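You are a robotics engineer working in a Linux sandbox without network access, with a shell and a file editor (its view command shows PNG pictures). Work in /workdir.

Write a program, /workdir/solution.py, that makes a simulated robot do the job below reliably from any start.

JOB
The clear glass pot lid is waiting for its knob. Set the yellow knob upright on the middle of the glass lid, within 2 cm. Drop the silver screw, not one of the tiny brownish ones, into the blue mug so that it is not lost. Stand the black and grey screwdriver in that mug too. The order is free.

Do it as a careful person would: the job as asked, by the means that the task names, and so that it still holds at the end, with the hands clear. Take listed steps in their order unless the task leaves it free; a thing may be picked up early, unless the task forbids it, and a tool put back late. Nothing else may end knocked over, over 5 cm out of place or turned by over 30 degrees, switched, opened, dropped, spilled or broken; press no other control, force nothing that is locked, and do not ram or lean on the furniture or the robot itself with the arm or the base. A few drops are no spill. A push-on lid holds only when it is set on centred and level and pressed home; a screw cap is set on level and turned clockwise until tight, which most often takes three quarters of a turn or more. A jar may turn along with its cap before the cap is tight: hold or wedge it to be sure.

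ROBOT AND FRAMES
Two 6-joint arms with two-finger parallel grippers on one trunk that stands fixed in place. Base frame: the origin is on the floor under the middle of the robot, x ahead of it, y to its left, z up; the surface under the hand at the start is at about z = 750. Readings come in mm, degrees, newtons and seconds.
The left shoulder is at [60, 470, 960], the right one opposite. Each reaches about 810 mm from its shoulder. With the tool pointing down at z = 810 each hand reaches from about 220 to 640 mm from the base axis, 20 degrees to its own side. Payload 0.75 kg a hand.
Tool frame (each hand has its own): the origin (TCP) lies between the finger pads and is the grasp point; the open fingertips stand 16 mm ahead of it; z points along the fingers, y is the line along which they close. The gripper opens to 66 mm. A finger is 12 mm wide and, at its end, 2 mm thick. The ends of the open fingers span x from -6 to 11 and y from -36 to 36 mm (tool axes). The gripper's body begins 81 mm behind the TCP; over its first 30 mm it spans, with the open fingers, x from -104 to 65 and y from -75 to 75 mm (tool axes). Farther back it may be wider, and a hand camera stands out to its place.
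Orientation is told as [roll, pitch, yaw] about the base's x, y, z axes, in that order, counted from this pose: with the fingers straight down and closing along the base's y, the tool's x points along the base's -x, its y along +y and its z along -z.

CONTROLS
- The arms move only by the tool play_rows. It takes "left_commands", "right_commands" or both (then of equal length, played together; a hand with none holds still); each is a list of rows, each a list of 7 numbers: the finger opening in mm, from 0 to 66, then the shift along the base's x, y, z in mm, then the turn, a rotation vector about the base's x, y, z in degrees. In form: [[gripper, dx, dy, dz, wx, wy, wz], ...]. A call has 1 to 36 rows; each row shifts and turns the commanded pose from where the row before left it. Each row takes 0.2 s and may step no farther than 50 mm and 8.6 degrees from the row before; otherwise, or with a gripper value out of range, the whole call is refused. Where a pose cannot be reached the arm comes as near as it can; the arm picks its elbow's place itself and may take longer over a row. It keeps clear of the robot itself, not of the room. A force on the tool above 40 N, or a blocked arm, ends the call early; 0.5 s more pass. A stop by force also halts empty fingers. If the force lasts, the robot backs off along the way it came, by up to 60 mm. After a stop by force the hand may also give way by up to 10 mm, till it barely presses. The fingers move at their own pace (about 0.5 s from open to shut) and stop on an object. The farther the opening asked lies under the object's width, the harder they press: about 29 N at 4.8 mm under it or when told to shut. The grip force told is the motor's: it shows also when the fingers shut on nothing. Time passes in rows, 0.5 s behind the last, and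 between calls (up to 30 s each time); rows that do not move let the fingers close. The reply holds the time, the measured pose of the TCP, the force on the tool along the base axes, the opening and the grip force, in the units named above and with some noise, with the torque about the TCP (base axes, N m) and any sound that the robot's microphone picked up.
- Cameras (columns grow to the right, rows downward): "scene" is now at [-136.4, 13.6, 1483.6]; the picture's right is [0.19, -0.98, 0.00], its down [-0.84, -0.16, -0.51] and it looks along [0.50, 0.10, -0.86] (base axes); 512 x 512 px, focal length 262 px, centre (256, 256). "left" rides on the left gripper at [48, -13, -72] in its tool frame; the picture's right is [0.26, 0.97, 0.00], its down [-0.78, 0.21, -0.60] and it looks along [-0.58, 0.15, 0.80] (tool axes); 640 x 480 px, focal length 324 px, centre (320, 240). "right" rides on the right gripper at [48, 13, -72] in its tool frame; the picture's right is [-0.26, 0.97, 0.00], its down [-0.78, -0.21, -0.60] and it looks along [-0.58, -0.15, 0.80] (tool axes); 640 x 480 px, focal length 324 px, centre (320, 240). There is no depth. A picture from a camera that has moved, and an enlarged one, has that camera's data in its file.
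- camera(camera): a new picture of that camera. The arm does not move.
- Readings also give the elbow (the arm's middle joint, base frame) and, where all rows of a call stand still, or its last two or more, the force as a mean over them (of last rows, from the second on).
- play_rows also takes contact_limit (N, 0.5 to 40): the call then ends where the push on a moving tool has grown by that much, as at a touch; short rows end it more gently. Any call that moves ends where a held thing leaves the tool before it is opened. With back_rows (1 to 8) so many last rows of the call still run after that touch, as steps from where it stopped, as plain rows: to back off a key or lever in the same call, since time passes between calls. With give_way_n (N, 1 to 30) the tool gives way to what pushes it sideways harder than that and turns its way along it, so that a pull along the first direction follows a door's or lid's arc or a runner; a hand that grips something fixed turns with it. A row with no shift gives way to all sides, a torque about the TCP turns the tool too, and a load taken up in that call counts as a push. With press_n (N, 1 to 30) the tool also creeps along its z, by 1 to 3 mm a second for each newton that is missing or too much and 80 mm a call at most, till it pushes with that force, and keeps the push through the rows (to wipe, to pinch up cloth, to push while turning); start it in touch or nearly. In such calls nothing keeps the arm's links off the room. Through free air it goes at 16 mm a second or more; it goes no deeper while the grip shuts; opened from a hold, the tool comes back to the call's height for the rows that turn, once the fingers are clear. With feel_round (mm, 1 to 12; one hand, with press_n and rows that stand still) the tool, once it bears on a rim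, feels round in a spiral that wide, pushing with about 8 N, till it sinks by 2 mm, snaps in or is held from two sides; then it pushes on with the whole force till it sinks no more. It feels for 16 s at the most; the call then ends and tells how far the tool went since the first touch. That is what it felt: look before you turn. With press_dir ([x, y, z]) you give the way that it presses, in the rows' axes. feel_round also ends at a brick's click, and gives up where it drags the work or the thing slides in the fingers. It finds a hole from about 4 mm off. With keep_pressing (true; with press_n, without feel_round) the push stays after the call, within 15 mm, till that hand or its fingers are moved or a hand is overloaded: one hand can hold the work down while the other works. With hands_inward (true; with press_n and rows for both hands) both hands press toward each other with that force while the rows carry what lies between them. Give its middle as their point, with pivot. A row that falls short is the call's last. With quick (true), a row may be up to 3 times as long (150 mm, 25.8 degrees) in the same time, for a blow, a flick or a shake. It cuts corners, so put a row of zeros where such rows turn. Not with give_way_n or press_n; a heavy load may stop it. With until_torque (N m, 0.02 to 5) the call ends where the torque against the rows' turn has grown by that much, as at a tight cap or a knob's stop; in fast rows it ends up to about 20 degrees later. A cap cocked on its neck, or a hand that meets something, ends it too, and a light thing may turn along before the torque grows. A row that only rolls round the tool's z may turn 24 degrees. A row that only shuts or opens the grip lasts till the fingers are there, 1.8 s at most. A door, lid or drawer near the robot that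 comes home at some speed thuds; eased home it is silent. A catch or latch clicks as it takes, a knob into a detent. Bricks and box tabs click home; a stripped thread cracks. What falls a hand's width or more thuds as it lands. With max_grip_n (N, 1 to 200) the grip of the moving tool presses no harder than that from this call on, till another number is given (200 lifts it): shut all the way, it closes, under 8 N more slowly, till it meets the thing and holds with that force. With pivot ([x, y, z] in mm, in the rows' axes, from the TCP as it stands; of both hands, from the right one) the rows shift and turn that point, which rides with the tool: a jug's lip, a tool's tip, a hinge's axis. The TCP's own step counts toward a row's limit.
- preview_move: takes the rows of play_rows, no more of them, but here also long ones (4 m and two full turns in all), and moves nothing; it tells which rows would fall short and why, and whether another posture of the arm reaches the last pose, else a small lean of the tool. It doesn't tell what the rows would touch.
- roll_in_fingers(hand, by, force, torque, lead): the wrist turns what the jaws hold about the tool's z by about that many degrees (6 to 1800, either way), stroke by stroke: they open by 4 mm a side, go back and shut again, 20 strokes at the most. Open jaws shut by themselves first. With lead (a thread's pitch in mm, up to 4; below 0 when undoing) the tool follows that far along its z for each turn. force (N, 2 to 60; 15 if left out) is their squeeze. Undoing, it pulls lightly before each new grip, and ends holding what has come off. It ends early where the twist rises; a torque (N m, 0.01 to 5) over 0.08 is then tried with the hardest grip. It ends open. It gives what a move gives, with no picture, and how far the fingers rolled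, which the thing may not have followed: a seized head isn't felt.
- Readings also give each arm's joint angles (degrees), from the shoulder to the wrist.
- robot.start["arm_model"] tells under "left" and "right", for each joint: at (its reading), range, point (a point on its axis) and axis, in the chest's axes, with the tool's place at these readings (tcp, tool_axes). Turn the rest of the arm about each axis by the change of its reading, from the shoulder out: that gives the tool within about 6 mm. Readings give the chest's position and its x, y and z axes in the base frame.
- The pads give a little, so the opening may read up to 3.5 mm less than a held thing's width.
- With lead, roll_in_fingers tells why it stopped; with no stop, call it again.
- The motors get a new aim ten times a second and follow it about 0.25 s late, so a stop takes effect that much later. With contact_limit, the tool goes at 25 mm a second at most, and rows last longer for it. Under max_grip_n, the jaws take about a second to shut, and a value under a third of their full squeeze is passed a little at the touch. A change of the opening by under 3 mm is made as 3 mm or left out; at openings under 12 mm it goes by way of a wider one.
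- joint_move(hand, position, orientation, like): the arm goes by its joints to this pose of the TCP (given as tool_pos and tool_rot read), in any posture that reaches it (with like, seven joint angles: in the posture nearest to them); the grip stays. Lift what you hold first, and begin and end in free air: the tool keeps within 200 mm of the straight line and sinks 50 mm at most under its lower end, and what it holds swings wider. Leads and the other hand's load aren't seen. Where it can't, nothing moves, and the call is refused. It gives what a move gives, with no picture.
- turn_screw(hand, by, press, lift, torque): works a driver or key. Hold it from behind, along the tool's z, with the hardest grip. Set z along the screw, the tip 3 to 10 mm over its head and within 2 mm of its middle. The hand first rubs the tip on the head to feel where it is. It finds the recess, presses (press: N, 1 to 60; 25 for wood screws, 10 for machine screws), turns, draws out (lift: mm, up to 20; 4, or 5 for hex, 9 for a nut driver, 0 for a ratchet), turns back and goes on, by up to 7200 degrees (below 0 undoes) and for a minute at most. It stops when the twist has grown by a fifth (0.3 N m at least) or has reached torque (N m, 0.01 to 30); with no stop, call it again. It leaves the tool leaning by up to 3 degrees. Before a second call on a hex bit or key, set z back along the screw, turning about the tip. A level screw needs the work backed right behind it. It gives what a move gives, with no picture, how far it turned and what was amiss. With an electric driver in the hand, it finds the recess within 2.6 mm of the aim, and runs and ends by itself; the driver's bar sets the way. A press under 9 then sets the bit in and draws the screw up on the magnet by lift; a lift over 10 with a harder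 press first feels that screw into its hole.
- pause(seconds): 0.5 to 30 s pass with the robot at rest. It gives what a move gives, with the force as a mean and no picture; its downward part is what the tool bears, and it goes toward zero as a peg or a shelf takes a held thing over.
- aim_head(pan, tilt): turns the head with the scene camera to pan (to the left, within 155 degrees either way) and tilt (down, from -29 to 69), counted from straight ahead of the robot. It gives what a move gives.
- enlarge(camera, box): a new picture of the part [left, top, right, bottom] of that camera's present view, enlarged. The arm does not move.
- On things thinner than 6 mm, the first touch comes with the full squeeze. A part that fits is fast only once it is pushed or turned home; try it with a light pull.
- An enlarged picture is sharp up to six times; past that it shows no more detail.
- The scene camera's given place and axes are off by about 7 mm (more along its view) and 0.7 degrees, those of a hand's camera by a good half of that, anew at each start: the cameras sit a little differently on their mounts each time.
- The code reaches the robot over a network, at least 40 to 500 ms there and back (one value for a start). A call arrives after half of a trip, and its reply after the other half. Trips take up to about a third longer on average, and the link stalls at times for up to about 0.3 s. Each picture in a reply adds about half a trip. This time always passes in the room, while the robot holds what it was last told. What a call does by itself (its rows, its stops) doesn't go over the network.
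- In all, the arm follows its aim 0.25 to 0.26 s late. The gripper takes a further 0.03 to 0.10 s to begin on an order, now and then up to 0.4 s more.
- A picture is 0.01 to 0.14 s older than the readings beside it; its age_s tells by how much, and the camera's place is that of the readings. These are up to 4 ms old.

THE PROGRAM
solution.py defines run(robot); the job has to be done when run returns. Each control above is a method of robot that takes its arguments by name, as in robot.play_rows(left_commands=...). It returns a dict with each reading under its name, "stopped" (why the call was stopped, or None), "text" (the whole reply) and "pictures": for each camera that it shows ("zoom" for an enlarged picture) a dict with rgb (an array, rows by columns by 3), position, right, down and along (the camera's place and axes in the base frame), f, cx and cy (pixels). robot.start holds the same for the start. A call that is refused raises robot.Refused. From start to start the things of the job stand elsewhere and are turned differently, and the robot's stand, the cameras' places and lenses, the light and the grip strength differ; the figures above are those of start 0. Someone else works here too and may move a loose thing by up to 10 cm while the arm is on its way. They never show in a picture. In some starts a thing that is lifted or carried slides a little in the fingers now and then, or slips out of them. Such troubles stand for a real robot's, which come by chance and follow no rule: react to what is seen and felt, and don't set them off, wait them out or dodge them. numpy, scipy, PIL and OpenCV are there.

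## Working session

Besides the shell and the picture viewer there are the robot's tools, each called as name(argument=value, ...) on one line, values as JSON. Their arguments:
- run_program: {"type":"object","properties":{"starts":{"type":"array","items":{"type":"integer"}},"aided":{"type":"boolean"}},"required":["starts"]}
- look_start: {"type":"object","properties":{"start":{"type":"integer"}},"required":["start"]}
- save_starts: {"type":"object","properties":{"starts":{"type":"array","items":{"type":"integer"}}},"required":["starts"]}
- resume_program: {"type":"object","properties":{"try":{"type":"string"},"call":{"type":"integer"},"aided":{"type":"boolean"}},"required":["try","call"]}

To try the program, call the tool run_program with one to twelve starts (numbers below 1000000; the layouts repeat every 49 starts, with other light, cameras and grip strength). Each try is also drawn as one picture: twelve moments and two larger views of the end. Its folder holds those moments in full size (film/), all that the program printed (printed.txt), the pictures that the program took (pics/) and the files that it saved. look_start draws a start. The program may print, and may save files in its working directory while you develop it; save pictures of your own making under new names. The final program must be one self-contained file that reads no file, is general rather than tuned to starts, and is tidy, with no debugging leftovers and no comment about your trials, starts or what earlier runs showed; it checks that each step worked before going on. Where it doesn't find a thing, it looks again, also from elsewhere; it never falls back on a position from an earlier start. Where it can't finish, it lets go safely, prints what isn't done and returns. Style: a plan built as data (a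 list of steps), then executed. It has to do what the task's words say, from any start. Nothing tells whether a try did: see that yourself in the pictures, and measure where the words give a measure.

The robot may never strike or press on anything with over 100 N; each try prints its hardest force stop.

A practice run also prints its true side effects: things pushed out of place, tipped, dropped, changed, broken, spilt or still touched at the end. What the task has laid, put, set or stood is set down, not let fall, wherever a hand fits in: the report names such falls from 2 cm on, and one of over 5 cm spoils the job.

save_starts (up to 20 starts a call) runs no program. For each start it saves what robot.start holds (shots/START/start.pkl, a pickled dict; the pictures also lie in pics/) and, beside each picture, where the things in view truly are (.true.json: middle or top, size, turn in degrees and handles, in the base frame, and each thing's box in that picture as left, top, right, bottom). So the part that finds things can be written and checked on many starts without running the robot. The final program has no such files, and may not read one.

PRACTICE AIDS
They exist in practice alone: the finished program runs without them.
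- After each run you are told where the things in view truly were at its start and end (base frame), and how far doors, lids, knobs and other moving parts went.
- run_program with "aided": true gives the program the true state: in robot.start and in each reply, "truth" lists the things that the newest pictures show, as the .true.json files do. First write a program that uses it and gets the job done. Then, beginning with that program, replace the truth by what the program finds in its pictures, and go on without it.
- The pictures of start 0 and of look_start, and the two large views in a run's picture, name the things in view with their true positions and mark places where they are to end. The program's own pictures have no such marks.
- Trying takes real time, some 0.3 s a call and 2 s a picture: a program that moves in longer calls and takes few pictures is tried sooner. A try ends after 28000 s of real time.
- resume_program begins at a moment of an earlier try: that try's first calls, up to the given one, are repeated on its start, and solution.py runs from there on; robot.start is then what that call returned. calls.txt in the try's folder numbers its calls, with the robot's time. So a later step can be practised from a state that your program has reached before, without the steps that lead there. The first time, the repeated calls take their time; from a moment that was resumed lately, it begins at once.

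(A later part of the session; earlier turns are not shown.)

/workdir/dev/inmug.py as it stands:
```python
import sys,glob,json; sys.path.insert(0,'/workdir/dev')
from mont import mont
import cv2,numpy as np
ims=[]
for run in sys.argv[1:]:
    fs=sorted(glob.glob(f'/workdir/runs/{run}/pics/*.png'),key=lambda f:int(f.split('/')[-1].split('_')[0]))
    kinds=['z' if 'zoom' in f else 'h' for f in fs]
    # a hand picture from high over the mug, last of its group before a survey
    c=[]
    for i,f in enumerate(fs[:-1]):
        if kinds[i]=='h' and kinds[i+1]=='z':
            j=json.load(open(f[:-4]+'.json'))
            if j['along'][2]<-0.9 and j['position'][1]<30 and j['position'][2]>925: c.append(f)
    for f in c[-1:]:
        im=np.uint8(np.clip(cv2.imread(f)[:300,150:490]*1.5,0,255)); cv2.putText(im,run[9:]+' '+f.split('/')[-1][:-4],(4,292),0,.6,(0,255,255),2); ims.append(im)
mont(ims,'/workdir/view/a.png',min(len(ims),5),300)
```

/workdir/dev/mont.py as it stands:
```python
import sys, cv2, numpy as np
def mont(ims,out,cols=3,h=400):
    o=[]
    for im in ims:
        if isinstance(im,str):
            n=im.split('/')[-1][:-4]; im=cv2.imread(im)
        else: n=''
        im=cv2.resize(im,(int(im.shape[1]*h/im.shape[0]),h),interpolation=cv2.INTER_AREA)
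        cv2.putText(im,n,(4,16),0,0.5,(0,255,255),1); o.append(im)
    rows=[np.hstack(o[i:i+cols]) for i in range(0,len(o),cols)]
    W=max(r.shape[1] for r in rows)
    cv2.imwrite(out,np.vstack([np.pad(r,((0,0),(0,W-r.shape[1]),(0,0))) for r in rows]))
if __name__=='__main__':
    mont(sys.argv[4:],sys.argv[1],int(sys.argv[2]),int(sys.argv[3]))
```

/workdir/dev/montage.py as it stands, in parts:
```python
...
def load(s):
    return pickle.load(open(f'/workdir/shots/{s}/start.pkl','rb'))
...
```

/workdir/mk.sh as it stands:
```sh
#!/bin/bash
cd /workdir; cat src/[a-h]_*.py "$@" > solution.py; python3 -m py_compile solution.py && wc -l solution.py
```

run_program(starts=[258,307,356,405,454,308,357,406], aided=true)

```text
start 258: the program ran to its end; ended at 116 s after 93 calls; force stops 0; side effects: none; picture: runs/043_start258/film.png
truly, at the start (base frame, mm): lid knob middle [216.0, 297.0, 762.0], turned -62.0 degrees; glass lid middle [508.0, 198.0, 761.0], turned -1.0 degrees; mug middle [445.0, -178.0, 797.0], turned 139.0 degrees; cross-head screwdriver middle [300.0, -102.0, 762.0], turned 0.0 degrees; round base cover middle [591.0, -8.0, 848.0], turned -90.0 degrees; black screw middle [591.0, -8.0, 844.0], turned -90.0 degrees; electric pot middle [560.0, -9.0, 802.0], turned -90.0 degrees; lid latch middle [763.0, -159.0, 922.0], turned to -0.0 degrees (shut 0.0, open 60.0)
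truly, at the end (base frame, mm): lid knob middle [508.0, 198.0, 783.0], turned 151.0 degrees; glass lid middle [508.0, 198.0, 761.0], turned -1.0 degrees; mug middle [445.0, -178.0, 797.0], turned 139.0 degrees; cross-head screwdriver middle [300.0, -102.0, 762.0], turned 0.0 degrees; power bank middle [466.0, 579.0, 762.0], turned -85.0 degrees; microfibre cloth middle [546.0, -430.0, 772.0], its own corners [[576.0, -342.0, 753.0], [658.0, -510.0, 757.0], [516.0, -511.0, 759.0], [488.0, -350.0, 753.0]], 38% lying open; click pen middle [572.0, 480.0, 758.0], turned -104.0 degrees
truly, parts that move: lid latch turns from 0 (shut) to 60 (open) degrees: -0 at the start, -0 to -0 on the way, -0 at the end; power bank button slides from 0 (shut) to 1 (open) mm: -0 at the start, -0 to -0 on the way, -0 at the end; pen button slides from 0 (shut) to 5 (open) mm: -0 at the start, -0 to -0 on the way, -0 at the end

start 307: the program ran to its end; ended at 129 s after 87 calls; force stops 0; side effects: none; picture: runs/043_start307/film.png
truly, at the start (base frame, mm): lid knob middle [216.0, 297.0, 762.0], turned -62.0 degrees; glass lid middle [508.0, 198.0, 761.0], turned -1.0 degrees; silver screw middle [260.0, 118.0, 757.0], turned -110.0 degrees; mug middle [445.0, -178.0, 797.0], turned 139.0 degrees; cross-head screwdriver middle [300.0, -102.0, 762.0], turned 0.0 degrees; round base cover middle [591.0, -8.0, 848.0], turned -90.0 degrees; electric pot middle [560.0, -9.0, 802.0], turned -90.0 degrees
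truly, at the end (base frame, mm): lid knob middle [513.0, 199.0, 783.0], turned 151.0 degrees; glass lid middle [508.0, 198.0, 761.0], turned -1.0 degrees; mug middle [445.0, -178.0, 797.0], turned 139.0 degrees; cross-head screwdriver middle [300.0, -102.0, 762.0], turned 0.0 degrees; power bank middle [466.0, 580.0, 762.0], turned -85.0 degrees; microfibre cloth middle [546.0, -430.0, 772.0], its own corners [[576.0, -342.0, 753.0], [658.0, -510.0, 757.0], [516.0, -510.0, 759.0], [488.0, -350.0, 753.0]], 38% lying open; click pen middle [572.0, 480.0, 758.0], turned -104.0 degrees
truly, parts that move: power bank button slides from 0 (shut) to 1 (open) mm: -0 at the start, -0 to -0 on the way, -0 at the end; pen button slides from 0 (shut) to 5 (open) mm: -0 at the start, -0 to -0 on the way, -0 at the end

start 356: the program ran to its end; ended at 148 s after 94 calls; force stops 0; side effects: none; picture: runs/043_start356/film.png
truly, at the start (base frame, mm): lid knob middle [216.0, 297.0, 762.0], turned -62.0 degrees; glass lid middle [508.0, 198.0, 761.0], turned -1.0 degrees; silver screw middle [260.0, 118.0, 757.0], turned -110.0 degrees; mug middle [445.0, -178.0, 797.0], turned 139.0 degrees; cross-head screwdriver middle [300.0, -102.0, 762.0], turned 0.0 degrees; round base cover middle [591.0, -8.0, 848.0], turned -90.0 degrees; black screw middle [591.0, -8.0, 844.0], turned -90.0 degrees; electric pot middle [560.0, -9.0, 802.0], turned -90.0 degrees; pot switch middle [620.0, 73.0, 826.0], turned to -12.0 degrees (shut -12.0, open 12.0); lid latch middle [763.0, -159.0, 922.0], turned to -0.0 degrees (shut 0.0, open 60.0)
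truly, at the end (base frame, mm): lid knob middle [511.0, 199.0, 783.0], turned 151.0 degrees; glass lid middle [508.0, 198.0, 761.0], turned -1.0 degrees; mug middle [445.0, -178.0, 797.0], turned 139.0 degrees; cross-head screwdriver middle [300.0, -102.0, 762.0], turned 0.0 degrees; power bank middle [466.0, 579.0, 762.0], turned -85.0 degrees; microfibre cloth middle [546.0, -430.0, 772.0], its own corners [[576.0, -342.0, 753.0], [658.0, -510.0, 757.0], [516.0, -511.0, 759.0], [488.0, -350.0, 753.0]], 38% lying open; click pen middle [572.0, 480.0, 758.0], turned -104.0 degrees
truly, parts that move: pot switch turns from -12 (shut) to 12 (open) degrees: -12 at the start, -12 to -12 on the way, -12 at the end; lid latch turns from 0 (shut) to 60 (open) degrees: -0 at the start, -0 to -0 on the way, -0 at the end; power bank button slides from 0 (shut) to 1 (open) mm: -0 at the start, -0 to -0 on the way, -0 at the end; pen button slides from 0 (shut) to 5 (open) mm: -0 at the start, -0 to -0 on the way, -0 at the end; cook lever slides from 0 (shut) to 12 (open) mm: -0 at the start, -0 to -0 on the way, -0 at the end

start 405: the program ran to its end; ended at 117 s after 91 calls; force stops 0; side effects: none; picture: runs/043_start405/film.png
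truly, at the start (base frame, mm): lid knob middle [216.0, 297.0, 762.0], turned -62.0 degrees; glass lid middle [508.0, 198.0, 761.0], turned -1.0 degrees; silver screw middle [260.0, 118.0, 757.0], turned -110.0 degrees; mug middle [445.0, -178.0, 797.0], turned 139.0 degrees; cross-head screwdriver middle [300.0, -102.0, 762.0], turned 0.0 degrees; round base cover middle [591.0, -8.0, 848.0], turned -90.0 degrees; electric pot middle [560.0, -9.0, 802.0], turned -90.0 degrees
truly, at the end (base frame, mm): lid knob middle [515.0, 197.0, 783.0], turned 151.0 degrees; glass lid middle [508.0, 198.0, 761.0], turned -1.0 degrees; mug middle [445.0, -178.0, 797.0], turned 139.0 degrees; cross-head screwdriver middle [300.0, -102.0, 762.0], turned 0.0 degrees; power bank middle [466.0, 579.0, 762.0], turned -85.0 degrees; microfibre cloth middle [546.0, -430.0, 772.0], its own corners [[576.0, -342.0, 753.0], [658.0, -510.0, 757.0], [516.0, -511.0, 759.0], [488.0, -350.0, 753.0]], 38% lying open; click pen middle [572.0, 480.0, 758.0], turned -104.0 degrees
truly, parts that move: power bank button slides from 0 (shut) to 1 (open) mm: -0 at the start, -0 to -0 on the way, -0 at the end; pen button slides from 0 (shut) to 5 (open) mm: -0 at the start, -0 to -0 on the way, -0 at the end; cook lever slides from 0 (shut) to 12 (open) mm: -0 at the start, -0 to -0 on the way, -0 at the end

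start 454: the program ran to its end; ended at 230 s after 165 calls; force stops 0; side effects: none; picture: runs/043_start454/film.png
truly, at the start (base frame, mm): lid knob middle [216.0, 297.0, 762.0], turned -62.0 degrees; glass lid middle [508.0, 198.0, 761.0], turned -1.0 degrees; silver screw middle [260.0, 118.0, 757.0], turned -110.0 degrees; mug middle [445.0, -178.0, 797.0], turned 139.0 degrees; cross-head screwdriver middle [300.0, -102.0, 762.0], turned 0.0 degrees; round base cover middle [591.0, -8.0, 848.0], turned -90.0 degrees; black screw middle [591.0, -8.0, 844.0], turned -90.0 degrees; electric pot middle [560.0, -9.0, 802.0], turned -90.0 degrees; pot switch middle [620.0, 73.0, 826.0], turned to -12.0 degrees (shut -12.0, open 12.0); lid latch middle [763.0, -159.0, 922.0], turned to -0.0 degrees (shut 0.0, open 60.0)
truly, at the end (base frame, mm): lid knob middle [511.0, 201.0, 783.0], turned 150.0 degrees; glass lid middle [508.0, 198.0, 761.0], turned -1.0 degrees; mug middle [445.0, -178.0, 797.0], turned 139.0 degrees; cross-head screwdriver middle [300.0, -102.0, 762.0], turned 0.0 degrees; power bank middle [466.0, 580.0, 762.0], turned -85.0 degrees; microfibre cloth middle [546.0, -430.0, 772.0], its own corners [[576.0, -342.0, 753.0], [658.0, -510.0, 757.0], [516.0, -510.0, 759.0], [488.0, -350.0, 753.0]], 38% lying open; click pen middle [572.0, 480.0, 758.0], turned -104.0 degrees
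truly, parts that move: pot switch turns from -12 (shut) to 12 (open) degrees: -12 at the start, -12 to -12 on the way, -12 at the end; lid latch turns from 0 (shut) to 60 (open) degrees: -0 at the start, -0 to -0 on the way, -0 at the end; power bank button slides from 0 (shut) to 1 (open) mm: -0 at the start, -0 to -0 on the way, -0 at the end; pen button slides from 0 (shut) to 5 (open) mm: -0 at the start, -0 to -0 on the way, -0 at the end; cook lever slides from 0 (shut) to 12 (open) mm: -0 at the start, -0 to -0 on the way, -0 at the end
Setback: the knob is not where it was.

start 308: the program ran to its end; ended at 138 s after 110 calls; force stops 0; side effects: none; picture: runs/043_start308/film.png
truly, at the start (base frame, mm): lid knob middle [217.0, 359.0, 762.0], turned -51.0 degrees; glass lid middle [518.0, 210.0, 761.0], turned 160.0 degrees; silver screw middle [392.0, 150.0, 757.0], turned -14.0 degrees; mug middle [443.0, -189.0, 797.0], turned 25.0 degrees; cross-head screwdriver middle [300.0, -102.0, 762.0], turned 0.0 degrees; round base cover middle [591.0, -8.0, 848.0], turned -90.0 degrees; click pen middle [572.0, 480.0, 758.0], turned -104.0 degrees; power bank middle [466.0, 579.0, 762.0], turned -85.0 degrees; electric pot middle [560.0, -9.0, 802.0], turned -90.0 degrees
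truly, at the end (base frame, mm): lid knob middle [523.0, 209.0, 783.0], turned -27.0 degrees; glass lid middle [518.0, 210.0, 761.0], turned 160.0 degrees; mug middle [443.0, -189.0, 797.0], turned 25.0 degrees; cross-head screwdriver middle [300.0, -102.0, 762.0], turned 0.0 degrees; power bank middle [466.0, 579.0, 762.0], turned -85.0 degrees; microfibre cloth middle [546.0, -430.0, 772.0], its own corners [[576.0, -342.0, 753.0], [658.0, -510.0, 757.0], [516.0, -511.0, 759.0], [488.0, -350.0, 753.0]], 38% lying open; click pen middle [572.0, 480.0, 758.0], turned -104.0 degrees
truly, parts that move: power bank button slides from 0 (shut) to 1 (open) mm: -0 at the start, -0 to -0 on the way, -0 at the end; pen button slides from 0 (shut) to 5 (open) mm: -0 at the start, -0 to -0 on the way, -0 at the end; lid latch turns from 0 (shut) to 60 (open) degrees: -0 at the start, -0 to -0 on the way, -0 at the end
Setback: the knob is not where it was.

start 357: the program ran to its end; ended at 114 s after 107 calls; force stops 0; side effects: none; picture: runs/043_start357/film.png
truly, at the start (base frame, mm): lid knob middle [217.0, 359.0, 762.0], turned -51.0 degrees; glass lid middle [518.0, 210.0, 761.0], turned 160.0 degrees; silver screw middle [392.0, 150.0, 757.0], turned -14.0 degrees; mug middle [443.0, -189.0, 797.0], turned 25.0 degrees; cross-head screwdriver middle [300.0, -102.0, 762.0], turned 0.0 degrees; round base cover middle [591.0, -8.0, 848.0], turned -90.0 degrees; electric pot middle [560.0, -9.0, 802.0], turned -90.0 degrees
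truly, at the end (base frame, mm): lid knob middle [527.0, 203.0, 783.0], turned 152.0 degrees; glass lid middle [518.0, 210.0, 761.0], turned 160.0 degrees; mug middle [443.0, -189.0, 797.0], turned 25.0 degrees; cross-head screwdriver middle [300.0, -102.0, 762.0], turned 0.0 degrees; power bank middle [466.0, 579.0, 762.0], turned -85.0 degrees; microfibre cloth middle [546.0, -430.0, 772.0], its own corners [[576.0, -342.0, 753.0], [658.0, -510.0, 757.0], [516.0, -511.0, 759.0], [488.0, -350.0, 753.0]], 38% lying open; click pen middle [572.0, 480.0, 758.0], turned -104.0 degrees
truly, parts that move: power bank button slides from 0 (shut) to 1 (open) mm: -0 at the start, -0 to -0 on the way, -0 at the end; pen button slides from 0 (shut) to 5 (open) mm: -0 at the start, -0 to -0 on the way, -0 at the end

start 406: the program ran to its end; ended at 151 s after 96 calls; force stops 0; side effects: none; picture: runs/043_start406/film.png
truly, at the start (base frame, mm): lid knob middle [217.0, 359.0, 762.0], turned -51.0 degrees; glass lid middle [518.0, 210.0, 761.0], turned 160.0 degrees; silver screw middle [392.0, 150.0, 757.0], turned -14.0 degrees; mug middle [443.0, -188.0, 797.0], turned 25.0 degrees; cross-head screwdriver middle [300.0, -102.0, 762.0], turned 0.0 degrees; round base cover middle [591.0, -8.0, 848.0], turned -90.0 degrees; black screw middle [591.0, -8.0, 844.0], turned -90.0 degrees; electric pot middle [560.0, -9.0, 802.0], turned -90.0 degrees; lid latch middle [763.0, -159.0, 922.0], turned to -0.0 degrees (shut 0.0, open 60.0)
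truly, at the end (base frame, mm): lid knob middle [524.0, 209.0, 783.0], turned 152.0 degrees; glass lid middle [518.0, 210.0, 761.0], turned 160.0 degrees; mug middle [443.0, -188.0, 797.0], turned 25.0 degrees; cross-head screwdriver middle [300.0, -102.0, 762.0], turned 0.0 degrees; power bank middle [466.0, 580.0, 762.0], turned -85.0 degrees; microfibre cloth middle [546.0, -430.0, 772.0], its own corners [[576.0, -342.0, 753.0], [658.0, -510.0, 757.0], [516.0, -510.0, 759.0], [488.0, -350.0, 753.0]], 38% lying open; click pen middle [572.0, 480.0, 758.0], turned -104.0 degrees
truly, parts that move: lid latch turns from 0 (shut) to 60 (open) degrees: -0 at the start, -0 to -0 on the way, -0 at the end; power bank button slides from 0 (shut) to 1 (open) mm: -0 at the start, -0 to -0 on the way, -0 at the end; pen button slides from 0 (shut) to 5 (open) mm: -0 at the start, -0 to -0 on the way, -0 at the end
```

```bash
cd /workdir && for s in 258 307 356 405 454 308 357 406; do echo "== $s refused $(grep -c refused runs/043_start$s/trace.txt): $(grep "choose left\|MISS\|SHORT" runs/043_start$s/trace.txt | sed 's/ *choose left//' | cut -c1-60 | tr '\n' ';')"; done; grep -v refused runs/043_start357/trace.txt | grep "find_knob\|find_lid\|true lid\|grip\|pinch" | cut -c1-120
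```

```text
== 258 refused 7:  0.0 [-30   0   0]; 37.5 [158.2  15.    0. ]; 17.9 [158.5  20.  -10. ]; 0.0 [-30  20   0]; 0.0 [-30  20   0];
== 307 refused 3:  0.0 [-30   0   0]; 52.2 [153.9  10.    0. ]; 13.1 [160.4  15.    0. ]; 0.0 [-30  15   0]; 0.0 [-30  15   0];
== 356 refused 4:  0.0 [-30   0   0]; 11.8 [121.9  20.   10. ]; 15.4 [162.9  10.    0. ]; 0.0 [-30  10   0]; 0.0 [-30  10   0];
== 405 refused 4:  0.0 [-30   0   0]; 29.7 [154.5  10.    0. ]; 13.1 [160.7  15.    0. ]; 0.0 [-30  15   0]; 0.0 [-30  15   0];
== 454 refused 2:  0.0 [-30   0   0]; 56.9 [-28.5 -15.  -10. ]; 12.2 [163.2  10.    0. ]; 0.0 [-30   0   0]; 57.7 [152.9  20.    0. ]; 14.4 [159.9  20.    0. ]; 0.0 [-30  20   0]; 0.0 [-30  20   0]; 0.0 [-30   0   0]; 0.0 [328.6   0.    0. ]; 0.0 [331.2   0.    0. ]; 0.0 [-30   0   0]; 0.0 [-30   0   0];
== 308 refused 5:  0.0 [-30   0   0]; 13.5 [131.4  20.   10. ]; 8.9 [141.1  15.   10. ]; 0.0 [-30   0   0]; 0.1 [-56.1   0.    0. ]; 0.0 [-48.   0.   0.]; 0.0 [-30   0   0]; 0.0 [-30   0   0];
== 357 refused 21:  0.0 [-30   0   0]; 5.1 [-80.9   0.  -10. ]; 34.7 [169.2  20.  -10. ]; 0.0 [-30  20   0]; 0.0 [-30  20   0];
== 406 refused 3:  0.0 [-30   0   0]; 22.6 [163.7  20.  -10. ]; 8.8 [139.8  15.   10. ]; 0.0 [-30  15   0]; 0.0 [-30  15   0];
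   [28] find_lid [537.5 214.5 752. ] ax [0. 0. 1.] s0.97 v1.00
   [28] find_knob [236. 362. 753.] ax [ 0.4 -0.9  0. ] s0.47 v0.81
   [32] find_knob [222. 364. 753.] ax [ 0.6 -0.8  0. ] s0.96 v1.00
   [56] find_knob [225. 362. 753.] ax [ 0.6 -0.8  0. ] s0.81 v1.00
   [58] find_knob [222. 361. 753.] ax [ 0.6 -0.8  0. ] s0.76 v1.00
      [77] true lid knob [216.0, 363.0, 765.0] yaw -7.0 tilt 7
   [77] grip left 0 -> 12.3 at [224.5 358.1 777.4]
   pinch shift (tool axes) [-0.2  0.4 -0.5] width 12.2
      [79] true lid knob [216.0, 362.0, 791.0] yaw -8.0 tilt 9
      [80] true lid knob [215.0, 362.0, 810.0] yaw -8.0 tilt 8
      [82] true lid knob [493.0, 245.0, 807.0] yaw 153.0 tilt 5
   [83] find_lid [519.5 205.5 752. ] ax [0. 0. 1.] s0.43 v0.46
      [85] true lid knob [478.0, 235.0, 808.0] yaw 153.0 tilt 5
   [86] find_lid [519.5 204.  752. ] ax [0. 0. 1.] s0.56 v0.53
      [87] true lid knob [525.0, 206.0, 809.0] yaw 153.0 tilt 5
      [88] true lid knob [525.0, 205.0, 795.0] yaw 153.0 tilt 5
      [92] true lid knob [525.0, 205.0, 786.0] yaw 152.0 tilt 5
   [98] grip left 32 -> 31.9 at [519.3 202.3 801.8]
   [107] find_lid [537.5 214.5 752. ] ax [0. 0. 1.] s0.97 v1.00
   [107] find_knob [548.5 208.5 775. ] ax [-0.9  0.4  0. ] s0.86 v1.00
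   [107] find_lid [537.5 214.5 752. ] ax [0. 0. 1.] s0.97 v1.00
   [107] find_knob [548.5 208.5 775. ] ax [-0.9  0.4  0. ] s0.86 v1.00
```

```bash
cd /workdir && ./mk.sh && cp solution.py final_candidate_3.py && tail -12 solution.py
```

```text
1397 solution.py
            job.start_afresh()
    return done


def run(robot):
    job = Job(robot)
    job.start_afresh()
    done = {step.goal: carry_out(job, step) for step in PLAN}
    if job.ready and not knob_is_set(job):
        done[KNOB_STEP.goal] = carry_out(job, KNOB_STEP)
    for goal, reached in done.items():
        print(("Done: " if reached else "NOT done: ") + goal)
```

run_program(starts=[268,269,270,271,272,273,274,275,276,277,278,279])

```text
start 268: the program ran to its end; ended at 298 s after 225 calls; force stops 0; side effects: none; picture: runs/044_start268/film.png
truly, at the start (base frame, mm): lid knob middle [375.0, 182.0, 762.0], turned -45.0 degrees; glass lid middle [551.0, 217.0, 761.0], turned -34.0 degrees; silver screw middle [412.0, 47.0, 757.0], turned -38.0 degrees; mug middle [460.0, -108.0, 797.0], turned -90.0 degrees; cross-head screwdriver middle [350.0, -102.0, 762.0], turned 0.0 degrees; round base cover middle [641.0, -8.0, 848.0], turned -90.0 degrees; black screw middle [641.0, -8.0, 844.0], turned -90.0 degrees; electric pot middle [610.0, -9.0, 802.0], turned -90.0 degrees
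truly, at the end (base frame, mm): lid knob middle [553.0, 213.0, 783.0], turned -30.0 degrees; glass lid middle [551.0, 217.0, 761.0], turned -34.0 degrees; mug middle [460.0, -108.0, 797.0], turned -90.0 degrees; cross-head screwdriver middle [479.0, -70.0, 872.0], turned 3.0 degrees; power bank middle [516.0, 580.0, 762.0], turned -85.0 degrees; microfibre cloth middle [596.0, -430.0, 772.0], its own corners [[626.0, -342.0, 753.0], [708.0, -510.0, 757.0], [566.0, -510.0, 759.0], [538.0, -350.0, 753.0]], 38% lying open; click pen middle [622.0, 480.0, 758.0], turned -104.0 degrees
truly, parts that move: power bank button slides from 0 (shut) to 1 (open) mm: -0 at the start, -0 to -0 on the way, -0 at the end; pot switch turns from -12 (shut) to 12 (open) degrees: -12 at the start, -12 to -12 on the way, -12 at the end; lid latch turns from 0 (shut) to 60 (open) degrees: -0 at the start, -0 to -0 on the way, -0 at the end; cook lever slides from 0 (shut) to 12 (open) mm: -0 at the start, -0 to -0 on the way, -0 at the end
Done: the knob stands on the middle of the lid
Done: the silver screw is in the mug
Done: the screwdriver stands in the mug

start 269: the program ran to its end; ended at 361 s after 265 calls; force stops 0; side effects: none; picture: runs/044_start269/film.png
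truly, at the start (base frame, mm): lid knob middle [416.0, 330.0, 762.0], turned -179.0 degrees; glass lid middle [465.0, 181.0, 761.0], turned 84.0 degrees; silver screw middle [348.0, 101.0, 757.0], turned -177.0 degrees; mug middle [509.0, -181.0, 797.0], turned -30.0 degrees; cross-head screwdriver middle [350.0, -102.0, 762.0], turned 0.0 degrees; round base cover middle [641.0, -8.0, 848.0], turned -90.0 degrees; pot switch middle [670.0, 73.0, 826.0], turned to -12.0 degrees (shut -12.0, open 12.0); electric pot middle [610.0, -9.0, 802.0], turned -90.0 degrees
truly, at the end (base frame, mm): lid knob middle [468.0, 178.0, 783.0], turned 154.0 degrees; glass lid middle [465.0, 181.0, 761.0], turned 84.0 degrees; mug middle [509.0, -181.0, 797.0], turned -30.0 degrees; cross-head screwdriver middle [499.0, -142.0, 866.0], turned -5.0 degrees; power bank middle [516.0, 580.0, 762.0], turned -85.0 degrees; microfibre cloth middle [596.0, -430.0, 772.0], its own corners [[626.0, -342.0, 753.0], [708.0, -510.0, 757.0], [566.0, -510.0, 759.0], [538.0, -350.0, 753.0]], 38% lying open; click pen middle [622.0, 480.0, 758.0], turned -104.0 degrees
truly, parts that move: pot switch turns from -12 (shut) to 12 (open) degrees: -12 at the start, -12 to -12 on the way, -12 at the end; power bank button slides from 0 (shut) to 1 (open) mm: -0 at the start, -0 to -0 on the way, -0 at the end; cook lever slides from 0 (shut) to 12 (open) mm: -0 at the start, -0 to -0 on the way, -0 at the end; lid latch turns from 0 (shut) to 60 (open) degrees: -0 at the start, -0 to -0 on the way, -0 at the end; rice cooker lid turns from 0 (shut) to 93 (open) degrees: -0 at the start, -0 to -0 on the way, -0 at the end
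Done: the knob stands on the middle of the lid
Done: the silver screw is in the mug
Done: the screwdriver stands in the mug

start 270: the program ran to its end; ended at 289 s after 228 calls; force stops 0; side effects: none; picture: runs/044_start270/film.png
truly, at the start (base frame, mm): lid knob middle [349.0, 198.0, 762.0], turned 0.0 degrees; glass lid middle [588.0, 213.0, 761.0], turned -96.0 degrees; mug middle [544.0, -233.0, 797.0], turned 146.0 degrees; cross-head screwdriver middle [400.0, -152.0, 762.0], turned 0.0 degrees; round base cover middle [691.0, -58.0, 848.0], turned -90.0 degrees; electric pot middle [660.0, -59.0, 802.0], turned -90.0 degrees; pot switch middle [720.0, 23.0, 826.0], turned to -12.0 degrees (shut -12.0, open 12.0)
truly, at the end (base frame, mm): lid knob middle [590.0, 212.0, 783.0], turned -31.0 degrees; glass lid middle [588.0, 213.0, 761.0], turned -96.0 degrees; mug middle [544.0, -233.0, 797.0], turned 146.0 degrees; cross-head screwdriver middle [579.0, -220.0, 882.0], turned -15.0 degrees; power bank middle [566.0, 529.0, 762.0], turned -85.0 degrees
truly, parts that move: pot switch turns from -12 (shut) to 12 (open) degrees: -12 at the start, -12 to -12 on the way, -12 at the end; power bank button slides from 0 (shut) to 1 (open) mm: -0 at the start, -0 to -0 on the way, -0 at the end; cook lever slides from 0 (shut) to 12 (open) mm: -0 at the start, -0 to -0 on the way, -0 at the end; rice cooker lid turns from 0 (shut) to 93 (open) degrees: -0 at the start, -0 to -0 on the way, -0 at the end; lid latch turns from 0 (shut) to 60 (open) degrees: -0 at the start, -0 to -0 on the way, -0 at the end
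Done: the knob stands on the middle of the lid
Done: the silver screw is in the mug
Done: the screwdriver stands in the mug

start 271: the program ran to its end; ended at 442 s after 289 calls; force stops 0; side effects: none; picture: runs/044_start271/film.png
truly, at the start (base frame, mm): lid knob middle [466.0, 413.0, 762.0], turned 77.0 degrees; glass lid middle [580.0, 229.0, 761.0], turned 1.0 degrees; mug middle [484.0, -190.0, 797.0], turned -91.0 degrees; cross-head screwdriver middle [400.0, -102.0, 762.0], turned 0.0 degrees
truly, at the end (base frame, mm): lid knob middle [582.0, 227.0, 783.0], turned 147.0 degrees; glass lid middle [580.0, 229.0, 761.0], turned 1.0 degrees; silver screw middle [505.0, -158.0, 760.0], turned 160.0 degrees; mug middle [484.0, -190.0, 797.0], turned -91.0 degrees; cross-head screwdriver middle [493.0, -173.0, 869.0], turned -3.0 degrees; power bank middle [566.0, 579.0, 762.0], turned -85.0 degrees
truly, parts that move: power bank button slides from 0 (shut) to 1 (open) mm: -0 at the start, -0 to -0 on the way, -0 at the end; cook lever slides from 0 (shut) to 12 (open) mm: -0 at the start, -0 to -0 on the way, -0 at the end; pot switch turns from -12 (shut) to 12 (open) degrees: -12 at the start, -12 to -12 on the way, -12 at the end; lid latch turns from 0 (shut) to 60 (open) degrees: -0 at the start, -0 to -0 on the way, -0 at the end
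Done: the knob stands on the middle of the lid
Done: the silver screw is in the mug
Done: the screwdriver stands in the mug

start 272: the program ran to its end; ended at 484 s after 338 calls; force stops 0; side effects: none; picture: runs/044_start272/film.png
truly, at the start (base frame, mm): lid knob middle [345.0, 368.0, 762.0], turned -132.0 degrees; glass lid middle [370.0, 214.0, 761.0], turned 106.0 degrees; silver screw middle [388.0, -23.0, 757.0], turned -121.0 degrees; mug middle [460.0, -108.0, 797.0], turned -90.0 degrees; cross-head screwdriver middle [350.0, -102.0, 762.0], turned 0.0 degrees; round base cover middle [641.0, -8.0, 848.0], turned -90.0 degrees; black screw middle [641.0, -8.0, 844.0], turned -90.0 degrees; electric pot middle [610.0, -9.0, 802.0], turned -90.0 degrees; pot switch middle [670.0, 73.0, 826.0], turned to -12.0 degrees (shut -12.0, open 12.0)
truly, at the end (base frame, mm): lid knob middle [370.0, 212.0, 783.0], turned 135.0 degrees; glass lid middle [370.0, 214.0, 761.0], turned 106.0 degrees; mug middle [460.0, -108.0, 797.0], turned -90.0 degrees; cross-head screwdriver middle [469.0, -61.0, 866.0], turned -1.0 degrees; power bank middle [516.0, 579.0, 762.0], turned -85.0 degrees; microfibre cloth middle [596.0, -430.0, 772.0], its own corners [[626.0, -342.0, 753.0], [708.0, -510.0, 757.0], [566.0, -511.0, 759.0], [538.0, -350.0, 753.0]], 38% lying open; click pen middle [622.0, 480.0, 758.0], turned -104.0 degrees
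truly, parts that move: pot switch turns from -12 (shut) to 12 (open) degrees: -12 at the start, -12 to -12 on the way, -12 at the end; power bank button slides from 0 (shut) to 1 (open) mm: -0 at the start, -0 to -0 on the way, -0 at the end; pen button slides from 0 (shut) to 5 (open) mm: -0 at the start, -0 to -0 on the way, -0 at the end; cook lever slides from 0 (shut) to 12 (open) mm: -0 at the start, -0 to -0 on the way, -0 at the end
Setback: the knob is not where it was.
Setback: the screw is not between the fingers.
Done: the knob stands on the middle of the lid
Done: the silver screw is in the mug
Done: the screwdriver stands in the mug

start 273: the program ran to its end; ended at 375 s after 291 calls; force stops 0; side effects: none; picture: runs/044_start273/film.png
truly, at the start (base frame, mm): lid knob middle [230.0, 403.0, 762.0], turned 60.0 degrees; glass lid middle [507.0, 231.0, 761.0], turned 138.0 degrees; silver screw middle [300.0, 126.0, 757.0], turned 22.0 degrees; mug middle [499.0, -185.0, 797.0], turned -81.0 degrees; cross-head screwdriver middle [300.0, -102.0, 762.0], turned 0.0 degrees; round base cover middle [591.0, -8.0, 848.0], turned -90.0 degrees; electric pot middle [560.0, -9.0, 802.0], turned -90.0 degrees
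truly, at the end (base frame, mm): lid knob middle [504.0, 229.0, 783.0], turned 153.0 degrees; glass lid middle [507.0, 231.0, 761.0], turned 138.0 degrees; silver screw middle [495.0, -169.0, 760.0], turned -37.0 degrees; mug middle [499.0, -184.0, 797.0], turned -84.0 degrees; cross-head screwdriver middle [518.0, -145.0, 869.0], turned -47.0 degrees; power bank middle [466.0, 579.0, 762.0], turned -85.0 degrees; microfibre cloth middle [546.0, -430.0, 772.0], its own corners [[576.0, -342.0, 753.0], [658.0, -510.0, 757.0], [516.0, -511.0, 759.0], [488.0, -350.0, 753.0]], 38% lying open; click pen middle [572.0, 480.0, 758.0], turned -104.0 degrees
truly, parts that move: power bank button slides from 0 (shut) to 1 (open) mm: -0 at the start, -0 to -0 on the way, -0 at the end; pen button slides from 0 (shut) to 5 (open) mm: -0 at the start, -0 to -0 on the way, -0 at the end; rice cooker lid turns from 0 (shut) to 93 (open) degrees: -0 at the start, -0 to -0 on the way, -0 at the end; cook lever slides from 0 (shut) to 12 (open) mm: -0 at the start, -0 to -0 on the way, -0 at the end; lid latch turns from 0 (shut) to 60 (open) degrees: -0 at the start, -0 to -0 on the way, -0 at the end
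Done: the knob stands on the middle of the lid
Done: the silver screw is in the mug
Done: the screwdriver stands in the mug

start 274: the program ran to its end; ended at 452 s after 341 calls; force stops 0; side effects: none; picture: runs/044_start274/film.png
truly, at the start (base frame, mm): lid knob middle [474.0, 378.0, 762.0], turned -55.0 degrees; glass lid middle [622.0, 163.0, 761.0], turned 23.0 degrees; silver screw middle [497.0, 74.0, 757.0], turned 60.0 degrees; mug middle [571.0, -238.0, 797.0], turned -85.0 degrees; cross-head screwdriver middle [400.0, -152.0, 762.0], turned 0.0 degrees; round base cover middle [691.0, -58.0, 848.0], turned -90.0 degrees; electric pot middle [660.0, -59.0, 802.0], turned -90.0 degrees
truly, at the end (base frame, mm): lid knob middle [622.0, 163.0, 783.0], turned -25.0 degrees; glass lid middle [622.0, 163.0, 761.0], turned 23.0 degrees; silver screw middle [571.0, -210.0, 760.0], turned -47.0 degrees; mug middle [571.0, -238.0, 797.0], turned -85.0 degrees; cross-head screwdriver middle [590.0, -197.0, 866.0], turned -34.0 degrees; power bank middle [566.0, 530.0, 762.0], turned -85.0 degrees
truly, parts that move: power bank button slides from 0 (shut) to 1 (open) mm: -0 at the start, -0 to -0 on the way, -0 at the end; pen button slides from 0 (shut) to 5 (open) mm: -0 at the start, -0 to -0 on the way, -0 at the end; pot switch turns from -12 (shut) to 12 (open) degrees: -12 at the start, -12 to -12 on the way, -12 at the end; cook lever slides from 0 (shut) to 12 (open) mm: -0 at the start, -0 to -0 on the way, -0 at the end; lid latch turns from 0 (shut) to 60 (open) degrees: -0 at the start, -0 to -0 on the way, -0 at the end; rice cooker lid turns from 0 (shut) to 93 (open) degrees: -0 at the start, -0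 to -0 on the way, -0 at the end
Done: the knob stands on the middle of the lid
Done: the silver screw is in the mug
Done: the screwdriver stands in the mug

start 275: the program ran to its end; ended at 367 s after 303 calls; force stops 0; side effects: none; picture: runs/044_start275/film.png
truly, at the start (base frame, mm): lid knob middle [376.0, 353.0, 762.0], turned -36.0 degrees; glass lid middle [589.0, 210.0, 761.0], turned 115.0 degrees; silver screw middle [443.0, 181.0, 757.0], turned 57.0 degrees; mug middle [585.0, -227.0, 797.0], turned -65.0 degrees; cross-head screwdriver middle [400.0, -152.0, 762.0], turned 0.0 degrees; round base cover middle [691.0, -58.0, 848.0], turned -90.0 degrees; electric pot middle [660.0, -59.0, 802.0], turned -90.0 degrees
truly, at the end (base frame, mm): lid knob middle [591.0, 208.0, 783.0], turned -32.0 degrees; glass lid middle [589.0, 210.0, 761.0], turned 115.0 degrees; silver screw middle [576.0, -214.0, 760.0], turned -13.0 degrees; mug middle [585.0, -227.0, 797.0], turned -65.0 degrees; cross-head screwdriver middle [564.0, -205.0, 869.0], turned -61.0 degrees; power bank middle [566.0, 529.0, 762.0], turned -85.0 degrees
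truly, parts that move: power bank button slides from 0 (shut) to 1 (open) mm: -0 at the start, -0 to -0 on the way, -0 at the end; pen button slides from 0 (shut) to 5 (open) mm: -0 at the start, -0 to -0 on the way, -0 at the end; pot switch turns from -12 (shut) to 12 (open) degrees: -12 at the start, -12 to -12 on the way, -12 at the end; rice cooker lid turns from 0 (shut) to 93 (open) degrees: -0 at the start, -0 to -0 on the way, -0 at the end; cook lever slides from 0 (shut) to 12 (open) mm: -0 at the start, -0 to -0 on the way, -0 at the end; lid latch turns from 0 (shut) to 60 (open) degrees: -0 at the start, -0 to -0 on the way, -0 at the end
Setback: the knob is not where it was.
Done: the knob stands on the middle of the lid
Done: the silver screw is in the mug
Done: the screwdriver stands in the mug

start 276: the program ran to its end; ended at 419 s after 308 calls; force stops 0; side effects: none; picture: runs/044_start276/film.png
truly, at the start (base frame, mm): lid knob middle [307.0, 434.0, 762.0], turned 16.0 degrees; glass lid middle [544.0, 200.0, 761.0], turned 172.0 degrees; silver screw middle [341.0, 137.0, 757.0], turned 68.0 degrees; mug middle [511.0, -224.0, 797.0], turned -117.0 degrees; cross-head screwdriver middle [350.0, -102.0, 762.0], turned 0.0 degrees; round base cover middle [641.0, -8.0, 848.0], turned -90.0 degrees; black screw middle [641.0, -8.0, 844.0], turned -90.0 degrees; electric pot middle [610.0, -9.0, 802.0], turned -90.0 degrees; pot switch middle [670.0, 73.0, 826.0], turned to -12.0 degrees (shut -12.0, open 12.0)
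truly, at the end (base frame, mm): lid knob middle [547.0, 203.0, 783.0], turned -28.0 degrees; glass lid middle [544.0, 200.0, 761.0], turned 172.0 degrees; silver screw middle [531.0, -215.0, 760.0], turned -33.0 degrees; mug middle [511.0, -224.0, 797.0], turned -117.0 degrees; cross-head screwdriver middle [516.0, -212.0, 869.0], turned -11.0 degrees; power bank middle [516.0, 579.0, 762.0], turned -85.0 degrees; microfibre cloth middle [596.0, -430.0, 772.0], its own corners [[626.0, -342.0, 753.0], [708.0, -510.0, 757.0], [566.0, -511.0, 759.0], [538.0, -350.0, 753.0]], 38% lying open; click pen middle [622.0, 480.0, 758.0], turned -104.0 degrees
truly, parts that move: pot switch turns from -12 (shut) to 12 (open) degrees: -12 at the start, -12 to -12 on the way, -12 at the end; power bank button slides from 0 (shut) to 1 (open) mm: -0 at the start, -0 to -0 on the way, -0 at the end; pen button slides from 0 (shut) to 5 (open) mm: -0 at the start, -0 to -0 on the way, -0 at the end; cook lever slides from 0 (shut) to 12 (open) mm: -0 at the start, -0 to -0 on the way, -0 at the end; rice cooker lid turns from 0 (shut) to 93 (open) degrees: -0 at the start, -0 to -0 on the way, -0 at the end; lid latch turns from 0 (shut) to 60 (open) degrees: -0 at the start, -0 to -0 on the way, -0 at the end
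Setback: the knob is not where it was.
Done: the knob stands on the middle of the lid
Done: the silver screw is in the mug
Done: the screwdriver stands in the mug

start 277: the program ran to its end; ended at 471 s after 351 calls; force stops 0; side effects: none; picture: runs/044_start277/film.png
truly, at the start (base frame, mm): lid knob middle [337.0, 410.0, 762.0], turned 45.0 degrees; glass lid middle [450.0, 230.0, 761.0], turned 112.0 degrees; mug middle [592.0, -198.0, 797.0], turned -26.0 degrees; cross-head screwdriver middle [400.0, -102.0, 762.0], turned 0.0 degrees; round base cover middle [691.0, -8.0, 848.0], turned -90.0 degrees; electric pot middle [660.0, -9.0, 802.0], turned -90.0 degrees
truly, at the end (base frame, mm): lid knob middle [455.0, 224.0, 783.0], turned -36.0 degrees; glass lid middle [450.0, 230.0, 761.0], turned 112.0 degrees; silver screw middle [578.0, -190.0, 760.0], turned 144.0 degrees; mug middle [592.0, -198.0, 797.0], turned -26.0 degrees; cross-head screwdriver middle [592.0, -162.0, 871.0], turned -12.0 degrees; power bank middle [566.0, 579.0, 762.0], turned -85.0 degrees
truly, parts that move: power bank button slides from 0 (shut) to 1 (open) mm: -0 at the start, -0 to -0 on the way, -0 at the end; pen button slides from 0 (shut) to 5 (open) mm: -0 at the start, -0 to -0 on the way, -0 at the end; pot switch turns from -12 (shut) to 12 (open) degrees: -12 at the start, -12 to -12 on the way, -12 at the end; lid latch turns from 0 (shut) to 60 (open) degrees: -0 at the start, -0 to -0 on the way, -0 at the end; cook lever slides from 0 (shut) to 12 (open) mm: -0 at the start, -0 to -0 on the way, -0 at the end; rice cooker lid turns from 0 (shut) to 93 (open) degrees: -0 at the start, -0 to -0 on the way, -0 at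 the end
Setback: the screwdriver and the mug are not both in view.
Done: the knob stands on the middle of the lid
Done: the silver screw is in the mug
Done: the screwdriver stands in the mug

start 278: the program ran to its end; ended at 525 s after 319 calls; force stops 0; side effects: none; picture: runs/044_start278/film.png
truly, at the start (base frame, mm): lid knob middle [391.0, 470.0, 762.0], turned -70.0 degrees; glass lid middle [570.0, 230.0, 761.0], turned -39.0 degrees; silver screw middle [417.0, -7.0, 757.0], turned -47.0 degrees; mug middle [543.0, -183.0, 797.0], turned -75.0 degrees; cross-head screwdriver middle [350.0, -102.0, 762.0], turned 0.0 degrees; round base cover middle [641.0, -8.0, 848.0], turned -90.0 degrees; electric pot middle [610.0, -9.0, 802.0], turned -90.0 degrees
truly, at the end (base frame, mm): lid knob middle [576.0, 227.0, 783.0], turned -28.0 degrees; glass lid middle [570.0, 230.0, 761.0], turned -39.0 degrees; mug middle [544.0, -183.0, 797.0], turned -76.0 degrees; cross-head screwdriver middle [536.0, -161.0, 869.0], turned -50.0 degrees; power bank middle [516.0, 580.0, 762.0], turned -85.0 degrees; microfibre cloth middle [596.0, -430.0, 772.0], its own corners [[626.0, -342.0, 753.0], [708.0, -510.0, 757.0], [566.0, -510.0, 759.0], [538.0, -350.0, 753.0]], 38% lying open; click pen middle [622.0, 480.0, 758.0], turned -104.0 degrees
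truly, parts that move: power bank button slides from 0 (shut) to 1 (open) mm: -0 at the start, -0 to -0 on the way, -0 at the end; pen button slides from 0 (shut) to 5 (open) mm: -0 at the start, -0 to -0 on the way, -0 at the end; lid latch turns from 0 (shut) to 60 (open) degrees: -0 at the start, -0 to -0 on the way, -0 at the end; rice cooker lid turns from 0 (shut) to 93 (open) degrees: -0 at the start, -0 to -0 on the way, -0 at the end; cook lever slides from 0 (shut) to 12 (open) mm: -0 at the start, -0 to -0 on the way, -0 at the end
Setback: the fingers would not settle around the screw.
Done: the knob stands on the middle of the lid
Done: the silver screw is in the mug
Done: the screwdriver stands in the mug

start 279: the program ran to its end; ended at 375 s after 285 calls; force stops 0; side effects: none; picture: runs/044_start279/film.png
truly, at the start (base frame, mm): lid knob middle [327.0, 445.0, 762.0], turned 99.0 degrees; glass lid middle [497.0, 233.0, 761.0], turned -85.0 degrees; silver screw middle [387.0, 170.0, 757.0], turned 8.0 degrees; mug middle [509.0, -152.0, 797.0], turned -108.0 degrees; cross-head screwdriver middle [350.0, -52.0, 762.0], turned 0.0 degrees; round base cover middle [641.0, 42.0, 848.0], turned -90.0 degrees; electric pot middle [610.0, 41.0, 802.0], turned -90.0 degrees; pot switch middle [670.0, 123.0, 826.0], turned to -12.0 degrees (shut -12.0, open 12.0)
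truly, at the end (base frame, mm): lid knob middle [496.0, 234.0, 783.0], turned 151.0 degrees; glass lid middle [497.0, 233.0, 761.0], turned -85.0 degrees; silver screw middle [508.0, -131.0, 760.0], turned -62.0 degrees; mug middle [509.0, -152.0, 797.0], turned -108.0 degrees; cross-head screwdriver middle [531.0, -130.0, 869.0], turned 1.0 degrees; power bank middle [516.0, 630.0, 762.0], turned -85.0 degrees; microfibre cloth middle [596.0, -380.0, 772.0], its own corners [[626.0, -292.0, 753.0], [708.0, -460.0, 757.0], [566.0, -460.0, 759.0], [538.0, -300.0, 753.0]], 38% lying open; click pen middle [622.0, 530.0, 758.0], turned -104.0 degrees
truly, parts that move: pot switch turns from -12 (shut) to 12 (open) degrees: -12 at the start, -12 to -12 on the way, -12 at the end; power bank button slides from 0 (shut) to 1 (open) mm: -0 at the start, -0 to -0 on the way, -0 at the end; lid latch turns from 0 (shut) to 60 (open) degrees: -0 at the start, -0 to -0 on the way, -0 at the end; cook lever slides from 0 (shut) to 12 (open) mm: -0 at the start, -0 to -0 on the way, -0 at the end; rice cooker lid turns from 0 (shut) to 93 (open) degrees: -0 at the start, -0 to -0 on the way, -0 at the end
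Done: the knob stands on the middle of the lid
Done: the silver screw is in the mug
Done: the screwdriver stands in the mug
```

```bash
cd /workdir && python3 dev/inmug.py 044_start268 044_start269 044_start270 044_start272 044_start278 && cp view/a.png view/a1.png && python3 - <<'E'
import glob,json,cv2,numpy as np
fs=sorted(glob.glob('runs/044_start270/pics/*zoom*.png'),key=lambda f:int(f.split('/')[-1].split('_')[0]))
ims=[]
for f in fs[-9:]:
    j=json.load(open(f[:-4]+'.json')); p=np.array([556,-240,860.])-j['position']
    z=p@j['along']; u=j['cx']+j['f']*(p@j['right'])/z; v=j['cy']+j['f']*(p@j['down'])/z
    im=cv2.imread(f)
    if 0<u<im.shape[1] and 0<v<im.shape[0]:
        im=cv2.copyMakeBorder(im,200,200,200,200,0); c=im[int(v)+200-150:int(v)+200+130,int(u)+200-110:int(u)+200+110]
        c=cv2.resize(c,None,fx=1.6,fy=1.6); cv2.putText(c,f.split('/')[-1][:-4],(4,20),0,.6,(0,255,255),2); ims.append(c)
a=cv2.imread('view/a1.png'); b=np.hstack(ims); w=max(a.shape[1],b.shape[1])
pad=lambda x:cv2.copyMakeBorder(x,0,0,0,w-x.shape[1],0)
cv2.imwrite('view/a.png',np.vstack([pad(a),pad(b)]))
E
```

```text
(no output)
```

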